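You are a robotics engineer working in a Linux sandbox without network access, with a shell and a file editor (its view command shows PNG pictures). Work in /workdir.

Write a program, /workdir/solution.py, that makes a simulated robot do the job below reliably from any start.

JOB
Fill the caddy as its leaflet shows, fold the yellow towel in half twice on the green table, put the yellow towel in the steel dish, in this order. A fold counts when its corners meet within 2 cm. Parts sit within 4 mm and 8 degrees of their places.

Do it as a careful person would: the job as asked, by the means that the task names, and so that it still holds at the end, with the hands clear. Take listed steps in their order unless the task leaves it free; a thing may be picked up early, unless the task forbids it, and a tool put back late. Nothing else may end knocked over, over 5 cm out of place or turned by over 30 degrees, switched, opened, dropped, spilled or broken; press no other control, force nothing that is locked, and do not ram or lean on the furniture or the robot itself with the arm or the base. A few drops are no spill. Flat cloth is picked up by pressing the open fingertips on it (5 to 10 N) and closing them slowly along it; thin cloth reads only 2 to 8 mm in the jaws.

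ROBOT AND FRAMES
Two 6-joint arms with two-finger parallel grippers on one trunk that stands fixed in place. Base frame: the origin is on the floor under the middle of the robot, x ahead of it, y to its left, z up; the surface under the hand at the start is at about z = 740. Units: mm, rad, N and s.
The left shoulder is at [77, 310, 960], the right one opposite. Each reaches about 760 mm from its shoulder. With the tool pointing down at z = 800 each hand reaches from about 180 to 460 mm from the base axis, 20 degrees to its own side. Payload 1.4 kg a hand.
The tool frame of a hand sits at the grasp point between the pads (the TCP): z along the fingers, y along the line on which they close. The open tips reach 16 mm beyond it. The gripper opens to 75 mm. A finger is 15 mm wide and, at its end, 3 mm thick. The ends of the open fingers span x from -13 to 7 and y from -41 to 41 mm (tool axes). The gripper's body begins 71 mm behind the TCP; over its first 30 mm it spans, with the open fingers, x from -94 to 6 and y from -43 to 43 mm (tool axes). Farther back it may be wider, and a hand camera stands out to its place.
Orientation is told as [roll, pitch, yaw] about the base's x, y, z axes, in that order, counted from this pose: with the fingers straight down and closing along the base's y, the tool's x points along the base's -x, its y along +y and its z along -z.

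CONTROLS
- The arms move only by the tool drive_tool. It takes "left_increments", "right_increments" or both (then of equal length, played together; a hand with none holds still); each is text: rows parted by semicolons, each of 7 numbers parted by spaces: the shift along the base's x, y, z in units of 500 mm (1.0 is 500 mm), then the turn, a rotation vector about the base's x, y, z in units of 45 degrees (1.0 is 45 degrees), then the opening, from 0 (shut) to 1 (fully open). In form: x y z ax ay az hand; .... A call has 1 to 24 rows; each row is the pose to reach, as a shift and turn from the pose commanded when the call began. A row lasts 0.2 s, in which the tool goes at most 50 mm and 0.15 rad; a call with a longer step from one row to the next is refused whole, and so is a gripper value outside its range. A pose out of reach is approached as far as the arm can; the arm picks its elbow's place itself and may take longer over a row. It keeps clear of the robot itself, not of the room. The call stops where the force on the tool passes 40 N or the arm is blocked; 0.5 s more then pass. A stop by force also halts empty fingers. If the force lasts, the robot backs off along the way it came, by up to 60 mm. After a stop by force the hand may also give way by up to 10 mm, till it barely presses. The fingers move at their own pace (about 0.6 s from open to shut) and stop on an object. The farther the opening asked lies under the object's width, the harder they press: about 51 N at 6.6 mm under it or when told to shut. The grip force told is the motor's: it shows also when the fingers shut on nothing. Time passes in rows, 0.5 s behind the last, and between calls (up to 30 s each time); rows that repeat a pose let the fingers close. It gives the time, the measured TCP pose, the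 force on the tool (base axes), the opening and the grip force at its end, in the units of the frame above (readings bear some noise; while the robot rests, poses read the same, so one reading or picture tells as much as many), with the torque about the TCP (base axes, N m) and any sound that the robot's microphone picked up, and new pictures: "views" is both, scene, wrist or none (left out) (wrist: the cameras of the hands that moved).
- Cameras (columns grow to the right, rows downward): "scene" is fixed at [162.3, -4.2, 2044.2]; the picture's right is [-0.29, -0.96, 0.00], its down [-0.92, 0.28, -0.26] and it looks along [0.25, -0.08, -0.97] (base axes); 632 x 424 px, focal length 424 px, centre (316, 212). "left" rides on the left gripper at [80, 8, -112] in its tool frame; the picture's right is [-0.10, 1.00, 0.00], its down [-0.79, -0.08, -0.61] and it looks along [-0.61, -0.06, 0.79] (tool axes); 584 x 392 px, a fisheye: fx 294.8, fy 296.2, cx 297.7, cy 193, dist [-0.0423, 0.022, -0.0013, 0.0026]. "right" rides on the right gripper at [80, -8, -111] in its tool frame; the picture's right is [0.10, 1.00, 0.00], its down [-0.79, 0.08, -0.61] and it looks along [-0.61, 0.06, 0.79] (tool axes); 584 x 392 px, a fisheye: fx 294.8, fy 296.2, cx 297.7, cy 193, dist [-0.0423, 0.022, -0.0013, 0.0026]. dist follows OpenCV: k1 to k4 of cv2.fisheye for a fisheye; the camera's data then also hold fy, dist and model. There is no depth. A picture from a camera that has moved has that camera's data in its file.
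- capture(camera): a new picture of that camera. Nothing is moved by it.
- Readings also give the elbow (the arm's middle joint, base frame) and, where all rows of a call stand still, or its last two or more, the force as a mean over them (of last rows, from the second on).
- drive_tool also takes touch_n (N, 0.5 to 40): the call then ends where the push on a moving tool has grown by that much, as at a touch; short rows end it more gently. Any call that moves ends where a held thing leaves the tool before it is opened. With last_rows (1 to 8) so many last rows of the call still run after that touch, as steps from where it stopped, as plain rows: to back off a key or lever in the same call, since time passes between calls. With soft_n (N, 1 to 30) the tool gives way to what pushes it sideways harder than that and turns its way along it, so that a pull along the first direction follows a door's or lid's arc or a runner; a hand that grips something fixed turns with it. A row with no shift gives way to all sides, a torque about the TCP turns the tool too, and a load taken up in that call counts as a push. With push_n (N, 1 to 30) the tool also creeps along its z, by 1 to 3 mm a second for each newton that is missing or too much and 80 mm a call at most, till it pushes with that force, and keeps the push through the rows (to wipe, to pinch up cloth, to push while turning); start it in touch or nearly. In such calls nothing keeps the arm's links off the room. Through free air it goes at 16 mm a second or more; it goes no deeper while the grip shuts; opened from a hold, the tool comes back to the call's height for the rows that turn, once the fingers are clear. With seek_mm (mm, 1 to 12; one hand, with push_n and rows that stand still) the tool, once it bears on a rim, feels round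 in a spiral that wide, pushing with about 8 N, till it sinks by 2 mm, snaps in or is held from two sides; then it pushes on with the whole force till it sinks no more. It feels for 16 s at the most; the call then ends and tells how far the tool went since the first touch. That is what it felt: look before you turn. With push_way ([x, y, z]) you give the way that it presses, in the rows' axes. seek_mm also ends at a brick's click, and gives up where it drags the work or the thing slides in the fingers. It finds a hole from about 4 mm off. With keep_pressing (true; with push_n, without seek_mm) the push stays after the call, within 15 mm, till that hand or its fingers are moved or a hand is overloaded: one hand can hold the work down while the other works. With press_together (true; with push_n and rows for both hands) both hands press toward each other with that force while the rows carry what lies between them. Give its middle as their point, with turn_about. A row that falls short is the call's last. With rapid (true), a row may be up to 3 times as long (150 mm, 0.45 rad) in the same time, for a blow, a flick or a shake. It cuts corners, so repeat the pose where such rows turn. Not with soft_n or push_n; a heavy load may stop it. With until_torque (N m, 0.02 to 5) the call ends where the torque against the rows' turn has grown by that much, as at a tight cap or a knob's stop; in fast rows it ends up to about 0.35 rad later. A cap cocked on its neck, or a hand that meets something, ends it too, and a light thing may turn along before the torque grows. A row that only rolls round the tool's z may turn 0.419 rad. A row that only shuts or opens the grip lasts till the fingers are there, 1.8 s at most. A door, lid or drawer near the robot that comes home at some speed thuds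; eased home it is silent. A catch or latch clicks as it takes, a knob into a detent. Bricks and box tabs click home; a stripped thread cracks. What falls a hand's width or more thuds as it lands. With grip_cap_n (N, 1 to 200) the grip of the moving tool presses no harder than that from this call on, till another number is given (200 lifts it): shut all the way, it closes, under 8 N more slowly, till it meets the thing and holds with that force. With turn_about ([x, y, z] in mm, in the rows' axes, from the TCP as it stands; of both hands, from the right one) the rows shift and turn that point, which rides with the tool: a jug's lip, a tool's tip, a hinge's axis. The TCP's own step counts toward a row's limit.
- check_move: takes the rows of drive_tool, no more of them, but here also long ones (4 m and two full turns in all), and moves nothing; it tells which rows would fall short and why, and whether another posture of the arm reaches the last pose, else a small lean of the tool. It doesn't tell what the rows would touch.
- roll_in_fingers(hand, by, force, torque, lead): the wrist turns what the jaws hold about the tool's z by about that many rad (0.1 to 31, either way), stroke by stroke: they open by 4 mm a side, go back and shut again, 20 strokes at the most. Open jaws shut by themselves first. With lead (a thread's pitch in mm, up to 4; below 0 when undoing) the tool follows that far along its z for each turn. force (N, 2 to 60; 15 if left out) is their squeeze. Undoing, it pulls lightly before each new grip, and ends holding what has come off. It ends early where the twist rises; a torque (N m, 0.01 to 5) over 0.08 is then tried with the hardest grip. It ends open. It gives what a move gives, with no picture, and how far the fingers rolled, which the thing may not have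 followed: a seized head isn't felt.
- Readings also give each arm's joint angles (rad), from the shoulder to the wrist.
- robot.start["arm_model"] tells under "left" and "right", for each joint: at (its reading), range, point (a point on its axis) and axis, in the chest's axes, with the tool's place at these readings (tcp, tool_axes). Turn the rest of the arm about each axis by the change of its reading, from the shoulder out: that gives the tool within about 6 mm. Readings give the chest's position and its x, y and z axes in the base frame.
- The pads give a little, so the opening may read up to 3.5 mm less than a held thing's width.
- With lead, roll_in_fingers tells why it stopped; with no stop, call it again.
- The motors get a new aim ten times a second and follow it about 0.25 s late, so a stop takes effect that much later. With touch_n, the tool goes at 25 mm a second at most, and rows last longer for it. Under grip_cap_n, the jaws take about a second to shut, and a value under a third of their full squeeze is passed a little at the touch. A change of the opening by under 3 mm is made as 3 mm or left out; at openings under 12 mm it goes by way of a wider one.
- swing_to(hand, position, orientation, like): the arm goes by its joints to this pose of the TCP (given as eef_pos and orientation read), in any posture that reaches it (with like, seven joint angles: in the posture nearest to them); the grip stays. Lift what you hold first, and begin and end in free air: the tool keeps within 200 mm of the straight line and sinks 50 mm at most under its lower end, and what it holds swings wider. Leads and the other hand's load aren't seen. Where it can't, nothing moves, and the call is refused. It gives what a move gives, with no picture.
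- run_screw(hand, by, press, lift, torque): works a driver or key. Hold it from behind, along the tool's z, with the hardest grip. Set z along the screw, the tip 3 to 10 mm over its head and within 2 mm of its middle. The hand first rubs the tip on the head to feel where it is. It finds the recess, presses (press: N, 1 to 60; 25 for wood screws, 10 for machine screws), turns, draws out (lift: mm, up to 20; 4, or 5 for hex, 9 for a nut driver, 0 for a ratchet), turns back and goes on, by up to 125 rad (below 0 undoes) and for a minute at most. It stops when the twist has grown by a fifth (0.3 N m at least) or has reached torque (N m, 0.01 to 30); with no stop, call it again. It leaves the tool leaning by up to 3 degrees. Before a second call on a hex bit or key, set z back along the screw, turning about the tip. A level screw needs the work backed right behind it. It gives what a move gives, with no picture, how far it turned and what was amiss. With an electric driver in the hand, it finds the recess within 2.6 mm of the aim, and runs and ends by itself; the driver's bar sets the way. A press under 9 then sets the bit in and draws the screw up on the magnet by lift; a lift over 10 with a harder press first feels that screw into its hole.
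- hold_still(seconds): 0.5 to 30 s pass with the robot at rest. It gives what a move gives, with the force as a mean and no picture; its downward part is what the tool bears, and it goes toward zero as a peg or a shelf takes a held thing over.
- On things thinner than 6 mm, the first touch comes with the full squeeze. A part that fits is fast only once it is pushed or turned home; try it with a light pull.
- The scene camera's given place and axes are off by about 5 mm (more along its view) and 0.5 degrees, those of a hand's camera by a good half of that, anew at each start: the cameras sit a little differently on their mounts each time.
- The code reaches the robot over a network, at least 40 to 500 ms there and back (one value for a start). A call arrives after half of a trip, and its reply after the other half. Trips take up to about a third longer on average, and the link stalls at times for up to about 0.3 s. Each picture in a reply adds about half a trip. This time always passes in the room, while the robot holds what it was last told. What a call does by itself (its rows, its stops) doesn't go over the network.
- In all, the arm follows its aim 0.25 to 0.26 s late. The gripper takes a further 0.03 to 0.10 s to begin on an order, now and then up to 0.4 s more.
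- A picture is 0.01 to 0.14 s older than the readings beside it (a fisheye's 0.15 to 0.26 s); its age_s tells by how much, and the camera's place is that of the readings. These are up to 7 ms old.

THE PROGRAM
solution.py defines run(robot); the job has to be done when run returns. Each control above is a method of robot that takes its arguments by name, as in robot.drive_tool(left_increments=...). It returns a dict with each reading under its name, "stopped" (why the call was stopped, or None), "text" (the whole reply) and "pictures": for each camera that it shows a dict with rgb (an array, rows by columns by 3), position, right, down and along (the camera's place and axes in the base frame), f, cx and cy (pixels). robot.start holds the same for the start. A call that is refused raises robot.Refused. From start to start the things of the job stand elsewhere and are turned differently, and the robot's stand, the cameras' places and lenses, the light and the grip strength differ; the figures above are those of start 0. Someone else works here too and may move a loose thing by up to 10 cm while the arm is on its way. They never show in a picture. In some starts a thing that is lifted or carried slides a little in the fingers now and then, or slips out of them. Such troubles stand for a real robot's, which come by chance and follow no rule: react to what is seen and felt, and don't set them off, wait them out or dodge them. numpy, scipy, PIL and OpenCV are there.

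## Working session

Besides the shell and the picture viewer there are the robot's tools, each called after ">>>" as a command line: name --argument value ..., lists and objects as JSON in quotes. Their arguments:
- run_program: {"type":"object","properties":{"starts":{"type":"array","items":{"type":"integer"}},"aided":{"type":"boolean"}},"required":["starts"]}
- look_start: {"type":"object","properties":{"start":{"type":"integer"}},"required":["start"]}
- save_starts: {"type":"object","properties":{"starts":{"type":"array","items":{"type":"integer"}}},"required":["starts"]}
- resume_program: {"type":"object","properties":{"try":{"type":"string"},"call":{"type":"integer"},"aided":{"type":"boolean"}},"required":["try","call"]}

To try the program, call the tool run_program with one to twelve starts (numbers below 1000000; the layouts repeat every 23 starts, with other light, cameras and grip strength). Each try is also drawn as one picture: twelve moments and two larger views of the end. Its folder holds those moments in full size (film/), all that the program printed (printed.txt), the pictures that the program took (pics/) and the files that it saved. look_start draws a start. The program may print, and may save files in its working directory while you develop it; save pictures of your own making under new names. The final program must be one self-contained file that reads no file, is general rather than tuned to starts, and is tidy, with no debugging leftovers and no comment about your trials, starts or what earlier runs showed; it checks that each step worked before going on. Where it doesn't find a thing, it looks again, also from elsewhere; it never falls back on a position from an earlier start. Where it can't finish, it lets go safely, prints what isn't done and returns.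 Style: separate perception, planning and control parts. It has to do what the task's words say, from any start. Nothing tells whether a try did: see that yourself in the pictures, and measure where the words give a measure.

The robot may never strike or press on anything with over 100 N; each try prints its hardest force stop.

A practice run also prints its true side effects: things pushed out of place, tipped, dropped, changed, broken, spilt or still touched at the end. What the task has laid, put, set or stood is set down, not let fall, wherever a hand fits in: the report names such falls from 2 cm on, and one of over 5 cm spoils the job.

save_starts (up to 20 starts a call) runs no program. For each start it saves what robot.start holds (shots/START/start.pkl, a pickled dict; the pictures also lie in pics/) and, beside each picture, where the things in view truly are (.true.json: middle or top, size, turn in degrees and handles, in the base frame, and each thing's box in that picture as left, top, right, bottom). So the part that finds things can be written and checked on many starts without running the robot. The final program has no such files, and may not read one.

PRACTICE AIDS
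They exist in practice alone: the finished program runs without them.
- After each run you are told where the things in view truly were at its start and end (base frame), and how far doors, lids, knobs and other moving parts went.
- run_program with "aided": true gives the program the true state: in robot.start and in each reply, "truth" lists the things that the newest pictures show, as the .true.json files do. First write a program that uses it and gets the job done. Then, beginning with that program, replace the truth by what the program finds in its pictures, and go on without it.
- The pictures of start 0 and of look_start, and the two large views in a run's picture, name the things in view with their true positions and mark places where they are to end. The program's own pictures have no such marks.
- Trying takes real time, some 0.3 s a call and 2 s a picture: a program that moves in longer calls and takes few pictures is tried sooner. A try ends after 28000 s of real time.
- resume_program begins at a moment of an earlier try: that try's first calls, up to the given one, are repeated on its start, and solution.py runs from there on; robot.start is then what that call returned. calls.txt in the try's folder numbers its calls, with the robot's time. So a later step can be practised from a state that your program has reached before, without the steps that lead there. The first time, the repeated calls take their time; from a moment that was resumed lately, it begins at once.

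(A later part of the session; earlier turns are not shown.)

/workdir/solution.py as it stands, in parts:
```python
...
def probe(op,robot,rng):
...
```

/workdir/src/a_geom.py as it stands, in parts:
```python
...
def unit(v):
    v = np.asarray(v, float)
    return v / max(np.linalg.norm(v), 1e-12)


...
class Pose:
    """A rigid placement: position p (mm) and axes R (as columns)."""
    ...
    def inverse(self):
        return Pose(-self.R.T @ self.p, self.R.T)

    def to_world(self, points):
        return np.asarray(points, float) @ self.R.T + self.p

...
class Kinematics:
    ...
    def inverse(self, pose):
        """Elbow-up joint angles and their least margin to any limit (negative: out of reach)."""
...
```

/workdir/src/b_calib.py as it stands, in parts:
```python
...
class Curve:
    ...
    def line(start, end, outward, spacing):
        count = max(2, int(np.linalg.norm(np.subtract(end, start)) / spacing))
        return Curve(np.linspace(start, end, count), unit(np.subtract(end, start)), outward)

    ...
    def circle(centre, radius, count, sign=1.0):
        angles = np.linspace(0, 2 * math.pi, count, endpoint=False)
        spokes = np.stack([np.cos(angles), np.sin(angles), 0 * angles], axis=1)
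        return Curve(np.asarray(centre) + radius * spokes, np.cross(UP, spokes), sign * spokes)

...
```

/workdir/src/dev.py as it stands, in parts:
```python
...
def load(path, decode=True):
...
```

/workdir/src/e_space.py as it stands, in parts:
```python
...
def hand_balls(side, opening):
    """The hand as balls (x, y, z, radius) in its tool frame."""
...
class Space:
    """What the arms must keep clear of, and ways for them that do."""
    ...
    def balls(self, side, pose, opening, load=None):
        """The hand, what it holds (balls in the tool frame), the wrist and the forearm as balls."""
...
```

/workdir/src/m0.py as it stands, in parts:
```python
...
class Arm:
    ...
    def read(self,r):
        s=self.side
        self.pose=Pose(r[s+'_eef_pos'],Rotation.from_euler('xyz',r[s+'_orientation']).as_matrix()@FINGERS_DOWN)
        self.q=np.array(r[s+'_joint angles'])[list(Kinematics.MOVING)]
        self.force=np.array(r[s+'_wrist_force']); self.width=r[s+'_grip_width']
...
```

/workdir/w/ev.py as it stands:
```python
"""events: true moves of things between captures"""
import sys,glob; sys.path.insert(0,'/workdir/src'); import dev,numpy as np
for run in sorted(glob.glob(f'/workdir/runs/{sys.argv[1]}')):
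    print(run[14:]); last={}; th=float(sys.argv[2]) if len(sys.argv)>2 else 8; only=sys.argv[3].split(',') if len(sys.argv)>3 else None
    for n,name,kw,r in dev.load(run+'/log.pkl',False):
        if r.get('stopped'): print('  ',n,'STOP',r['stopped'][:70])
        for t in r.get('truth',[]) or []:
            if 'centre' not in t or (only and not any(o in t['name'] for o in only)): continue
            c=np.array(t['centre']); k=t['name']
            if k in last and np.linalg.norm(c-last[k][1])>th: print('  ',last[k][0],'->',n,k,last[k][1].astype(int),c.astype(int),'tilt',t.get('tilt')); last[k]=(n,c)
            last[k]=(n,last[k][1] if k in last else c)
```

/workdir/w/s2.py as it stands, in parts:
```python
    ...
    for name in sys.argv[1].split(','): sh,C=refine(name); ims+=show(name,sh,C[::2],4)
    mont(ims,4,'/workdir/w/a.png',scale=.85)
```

```bash
cd /workdir; cat > w/b1.py <<'EOF'
import sys,glob,pickle,re; sys.path.insert(0,'/workdir/src')
from e_space import *
np.set_printoptions(precision=1,suppress=True,linewidth=170)
import collections; why=collections.Counter(); B=[]
for f in sorted(glob.glob('/workdir/runs/015_*/probe.pkl')):
    out,K=pickle.load(open(f,'rb'))
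    for side,a,end,R,text in out:
        m=re.search(r'short: (rows? [\d, and]+) \(row (\d): ([^;]*); short by ([\d.]+) mm and ([\d.]+) rad',text)
        why[(m.group(2),m.group(3)) if m else text[:40]]+=1
        if m and m.group(2)=='2' and 'body' in m.group(3) and float(m.group(5))<.02: B.append((side,Pose(end+unit(a-end)*float(m.group(4)),R),a,K[side]))
print(why,len(B)); pickle.dump(B,open('/workdir/w/body.pkl','wb'))
im=np.full((900,1300,3),255,np.uint8)
for side,P,a,K in B:
    sg=1 if side=='left' else -1; tilt=math.acos(-P.R[2,2]); w=P.to_world((-44,0,-130)); col=(0,int(255*min(1,tilt/.85)),int(255*(1-min(1,tilt/.85))))
    cv2.circle(im,(int(500+sg*w[1]),int(420-w[0])),3,col,-1); cv2.circle(im,(int(1000+w[0]*.9),int(850-(w[2]-800))),3,col,-1)
    if w[2]<960: cv2.circle(im,(int(500+sg*w[1]),int(850-w[0])),3,col,-1)
for y in range(-300,600,100): cv2.putText(im,str(y),(490+y,440),0,.4,0)
for x in range(0,400,100): cv2.putText(im,str(x),(10,420-x),0,.4,0); cv2.putText(im,str(x),(10,850-x),0,.4,0); cv2.putText(im,str(x),(int(1000+x*.9),880),0,.4,0)
for z in range(800,1400,100): cv2.putText(im,str(z),(950,850-z+800),0,.4,0)
cv2.imwrite('/workdir/w/a.png',cv2.resize(im,None,fx=.8,fy=.8,interpolation=cv2.INTER_AREA))
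EOF
python3 w/b1.py
```

```text
Counter({('2', "the arm would meet the robot's body"): 363, ('2', 'joint 4 at its end (1 is at the shoulder)'): 35, 'every row is in reach': 18, ('2', 'joint 6 at its end (1 is at the shoulder)'): 14, ('1', 'joint 6 at its end (1 is at the shoulder)'): 14, ('1', "the arm would meet the robot's body"): 2, ('1', 'joint 4, 6 at its end (1 is at the shoulder)'): 1, ('2', 'joint 4, 6 at its end (1 is at the shoulder)'): 1}) 363
```

View /workdir/w/a.png

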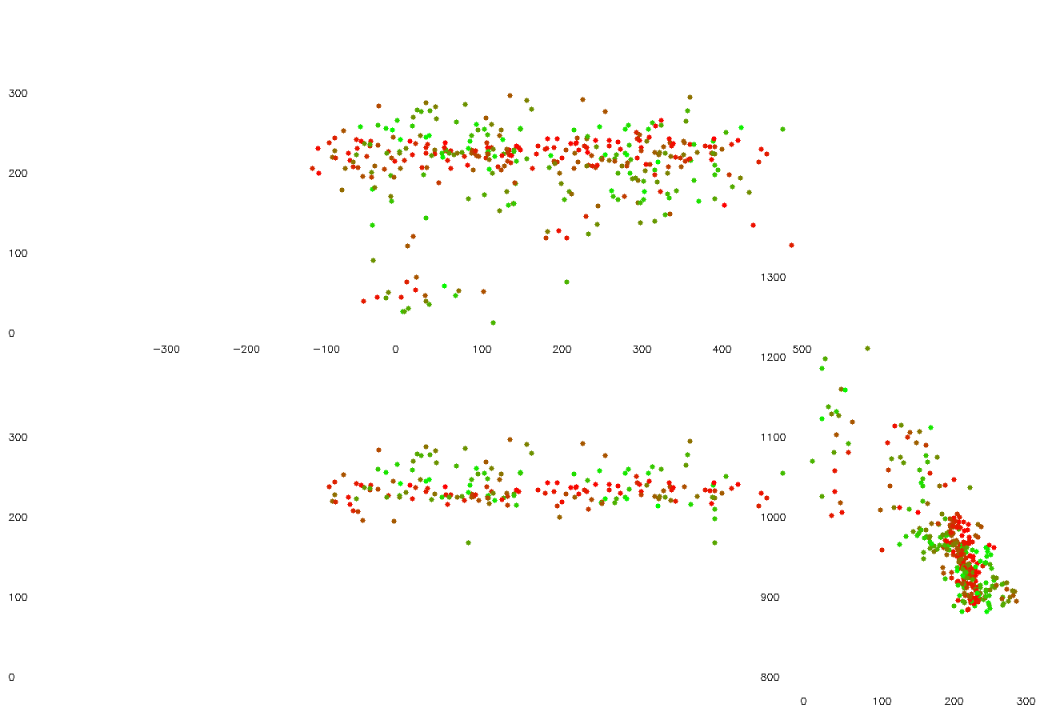

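```bash
cd /workdir; cat > w/b2.py <<'EOF'
import sys,glob,pickle,re; sys.path.insert(0,'/workdir/src')
from e_space import *
np.set_printoptions(precision=1,suppress=True,linewidth=170)
B=pickle.load(open('/workdir/w/body.pkl','rb')); sp=Space.__new__(Space); S=[]
for side,P,a,K in B:
    sp.kinematics={side:K}; S.append(sp.balls(side,P,75))
S=np.array(S); nh=len(hand_balls('left',75)); grp=np.zeros(S.shape[1],int); grp[S[0,:,3]==13]=1; grp[S[0,:,3]==33]=2; grp[(S[0,:,3]==7)|(S[0,:,3]==22)]=3; grp[nh:]=4; grp[-2]=5; grp[-1]=6
def gaps(x):
    X,Z0,Z1,R,H=x[:5]; p=S[...,:3]; d=np.stack([p[...,0]-X,np.maximum(Z0-p[...,2],p[...,2]-Z1)],-1); plate=np.linalg.norm(np.maximum(d,0),axis=-1)+np.minimum(d.max(-1),0)
    d=np.stack([np.hypot(p[...,0]-60,np.abs(p[...,1])-300)-R,np.maximum(940-p[...,2],p[...,2]-H)],-1); post=np.linalg.norm(np.maximum(d,0),axis=-1)+np.minimum(d.max(-1),0)
    return np.minimum(plate,post)-S[...,3]-np.r_[0,x[5:]][grp]
x0=np.r_[175,900,960,60,1150,np.zeros(6)]
f=lambda x:np.r_[gaps(x).min(1),x[5:]*.3]
r=optimize.least_squares(f,x0,loss='soft_l1',f_scale=2); print(r.x); g=gaps(r.x); e=g.min(1); print(np.percentile(e,[1,5,25,50,75,95,99])); print(np.bincount(grp[g.argmin(1)]))
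for i in np.argsort(-e)[:14]: side,P,a,K=B[i]; print(round(e[i]),grp[g[i].argmin()],side,P.p,K.inverse(P)[0])
print(B[0][3].base)
EOF
python3 w/b2.py
```

```text
[ 292.   903.1  901.4   26.1 1239.8  -10.4  -26.2  -18.3  -58.   -18.3    0. ]
[-5.7 -4.4 -1.2 -0.3  2.  10.  36.4]
[108  62 121  13  55   4]
119 4 left [ 114.6  -42.4 1078.8] [1.5 0.2 1.2 1.5 2.  1. ]
65 4 left [ 44.  -29.8 994.9] [ 1.6  0.   1.8  1.   1.3 -0.6]
60 4 right [  60.7   10.5 1068.6] [ 1.7 -0.   1.5  1.3  2.1  1. ]
46 4 left [ 75.8  24.7 985.2] [ 1.5 -0.1  1.9  1.1  1.4 -0.6]
30 4 right [ 51.  -36.6 969.1] [ 1.6 -0.1  2.   1.   1.6 -0. ]
29 0 right [ 84.1 -33.5 950.2] [ 1.5  0.   1.9  1.1  1.5 -0.6]
29 0 left [ 45.  -45.9 949.7] [ 1.6 -0.   2.   0.6  1.5 -0. ]
29 4 right [  47.    44.6 1061.6] [ 1.7 -0.1  1.7  0.9  1.9  0.4]
29 4 right [  68.   -17.6 1008.4] [ 1.7 -0.1  1.9  1.1  2.1  1.1]
24 4 right [  63.9   46.7 1003.6] [ 1.7 -0.2  2.   0.6  2.1  0.6]
18 4 right [ 190.9 -298.   940.7] [-0.5 -0.6  2.4  1.4  1.  -1.7]
16 4 right [ 143.5 -233.2  985. ] [ 0.9 -0.6  2.2  1.5  1.5 -1. ]
15 4 left [ 46.   17.9 996.2] [ 1.6 -0.2  1.9  1.   1.7  0.2]
12 2 right [ 205.4 -375.7  815.7] [-0.5  0.   2.5  0.6  1.6 -0.1]
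[ 60.1 300.1 919.1]
```

```bash
cd /workdir; cat >> w/b2.py <<'EOF'
print('----')
for x0 in ([190,880,920,50,1100],[230,900,920,50,1100],[280,895,905,40,1100]):
  for lam in (100,1.5):
    f=lambda x:np.r_[gaps(x).min(1),x[5:]*lam]
    r=optimize.least_squares(f,np.r_[x0,np.zeros(6)],loss='soft_l1',f_scale=2); g=gaps(r.x); e=g.min(1); print(r.x,np.percentile(e,[1,5,25,50,75,95]),np.bincount(grp[g.argmin(1)]))
P=np.array([b[1].p for b in B]); im=np.full((500,700,3),255,np.uint8)
for s in S[(S[:,0,2]<1000)]:
    for x,y,z,r in s:
        if z<1100: cv2.circle(im,(int(x*1.5),int((1080-z)*1.5)),int(r*1.5),(200,120,0),-1)
for x in range(0,460,50): cv2.putText(im,str(x),(int(x*1.5),495),0,.4,(0,0,255)); cv2.line(im,(int(x*1.5),0),(int(x*1.5),480),(0,0,0))
for z in range(750,1080,50): cv2.putText(im,str(z),(0,int((1080-z)*1.5)),0,.4,(0,0,255)); cv2.line(im,(30,int((1080-z)*1.5)),(700,int((1080-z)*1.5)),(0,0,0))
cv2.imwrite('/workdir/w/a.png',im)
EOF
python3 w/b2.py | sed -n '/----/,$p'
```

```text
----
[ 180.2  866.9  864.7   55.1 1056.1   -0.     0.    -0.     0.     0.     0. ] [-19.9 -14.4  -2.1  -0.1   2.1  31. ] [165  72   2 109  15]
[ 305.4  885.   882.8   54.9 1054.6   -9.9  -25.9  -17.5   -0.7   -0.7    0. ] [-10.3  -3.9  -0.8  -0.2   1.   13.4] [186  69  60  32  11   5]
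[ 207.4  911.4  895.7   55.3 1027.8   -0.    -0.    -0.     0.     0.     0. ] [-19.6 -12.9  -4.7  -0.3   6.4  34.9] [ 66  85 101 109   2]
[ 293.9  906.3  904.6   53.6 1047.2   -9.9  -26.8  -18.5   -1.6  -21.2    0. ] [-7.2 -4.5 -1.1 -0.3  1.9  9.6] [135  75 120  26   1   6]
[ 259.1  906.6  882.2   37.7 1094.2    0.    -0.1   -0.    -0.     0.     0. ] [-28.2 -19.4  -9.5   0.2  10.3  21.5] [ 85  60 133  44  41]
[ 291.8  903.1  901.5   49.2 1124.3  -10.5  -26.2  -19.   -47.1  -17.6    0.1] [-12.8  -5.2  -1.1  -0.3   1.9  10.6] [142  63 122  18  11   5   2]
```

View /workdir/w/a.png

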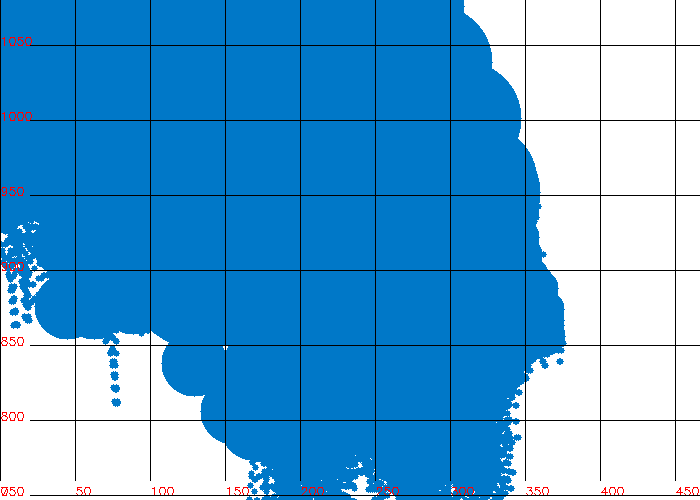

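```bash
cd /workdir; python3 - <<'EOF'
s=open('/workdir/w/b2.py').read().split('def gaps')[0]
exec(s)
def box(d): return np.linalg.norm(np.maximum(d,0),axis=-1)+np.minimum(d.max(-1),0)
def parts(x):
    X,Z0,Z1,R,H,PX,PR=x; p=S[...,:3]
    return np.stack([box(np.stack([p[...,0]-X,np.maximum(Z0-p[...,2],p[...,2]-Z1)],-1)),box(np.stack([np.hypot(p[...,0]-60,np.abs(p[...,1])-300)-R,np.maximum(860-p[...,2],p[...,2]-H)],-1)),box(np.stack([np.hypot(p[...,0]-PX,p[...,1])-PR,860-p[...,2]],-1))],-1)-S[...,3:]
for x0 in ([180,840,865,55,1050,-50,40],[180,780,865,55,1050,-20,40]):
    r=optimize.least_squares(lambda x:parts(x).min((1,2)),x0,loss='cauchy',f_scale=3); g=parts(r.x); e=g.min((1,2)); print(r.x,np.percentile(e,[1,5,25,50,75,95,99]),np.bincount(g.min(1).argmin(1)))
k=grp[g.min(2).argmin(1)]
for j in range(6): print(j,(k==j).sum(),np.percentile(e[k==j],[5,25,50,75,95]) if (k==j).any() else '')
for i in np.argsort(-e)[:12]: side,P,a,K=B[i]; print(round(e[i]),k[i],g[i].min(0),side,P.p,K.inverse(P)[0])
EOF
```

```text
[ 167.7  826.3  853.5   54.5 1019.8  -61.1   55.3] [-19.7 -12.7  -3.2  -0.2   2.5  10.3  15. ] [289  52  22]
[ 166.5  776.4  857.7   51.5 1043.4   -2.9    0.1] [-28.7 -13.1  -3.   -0.2   2.   10.   17.9] [289  53  21]
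0 228 [-2.3 -0.7  0.5  2.  10.2]
1 19 [-0.5  0.6  7.3  9.8 11.5]
2 1 [-1.5 -1.5 -1.5 -1.5 -1.5]
3 106 [-16.5 -10.6  -8.8  -2.9   5.6]
4 3 [-8.1 -3.6  2.1  5.9  8.9]
5 6 [-21.2 -16.6 -16.  -15.8  30.1]
45 5 [65.  76.3 45.4] right [  53.9 -111.2  941.5] [ 1.9 -0.3  2.2  1.3  2.2  1.8]
22 0 [ 32.1  21.8 252.2] left [179.  335.1 909.3] [-0.1 -0.5  2.5  1.1  1.5 -0.8]
20 0 [ 28.4  19.5 217.1] right [ 196.6 -303.5  905.8] [ 0.1 -0.6  2.5  1.1  1.9  1.3]
19 0 [ 46.2  18.5 234.3] left [196.  323.4 921.7] [-0.8 -0.4  2.5  1.4  0.8 -2. ]
18 0 [ 38.7  17.6 233.1] left [189.4 351.  914.6] [ 0.2 -0.8  2.6  1.1  2.3  1.3]
16 0 [ 16.6  15.9 230.2] right [ 178.2 -230.9  892.9] [ 0.1 -0.7  2.7  1.   0.9 -1.3]
14 0 [ 49.5  14.1 149.4] right [ 129.6 -199.2  926.9] [ 1.  -0.6  2.4  1.2  1.4 -0.9]
12 0 [ 11.6 129.3 181.5] left [246.   15.6 771.6] [ 0.9  0.5  2.2  0.3  1.2 -1. ]
12 0 [ 11.5 132.7 179.8] left [247.3  40.8 783.2] [ 1.   0.5  2.1  0.5  1.4 -0.9]
12 1 [ 11.5 101.1 199.3] right [ 251.8 -126.   764.4] [ 0.7  0.3  2.4  0.3  1.3 -1.3]
11 1 [ 11.5  52.5 296. ] left [237.3 324.9 766.8] [-0.1  0.1  2.7  0.4  1.9  1.6]
11 0 [ 11.2 139.1 176.4] right [268.6 -49.4 800.3] [ 1.   0.5  2.   0.7  1.6 -1.2]
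```

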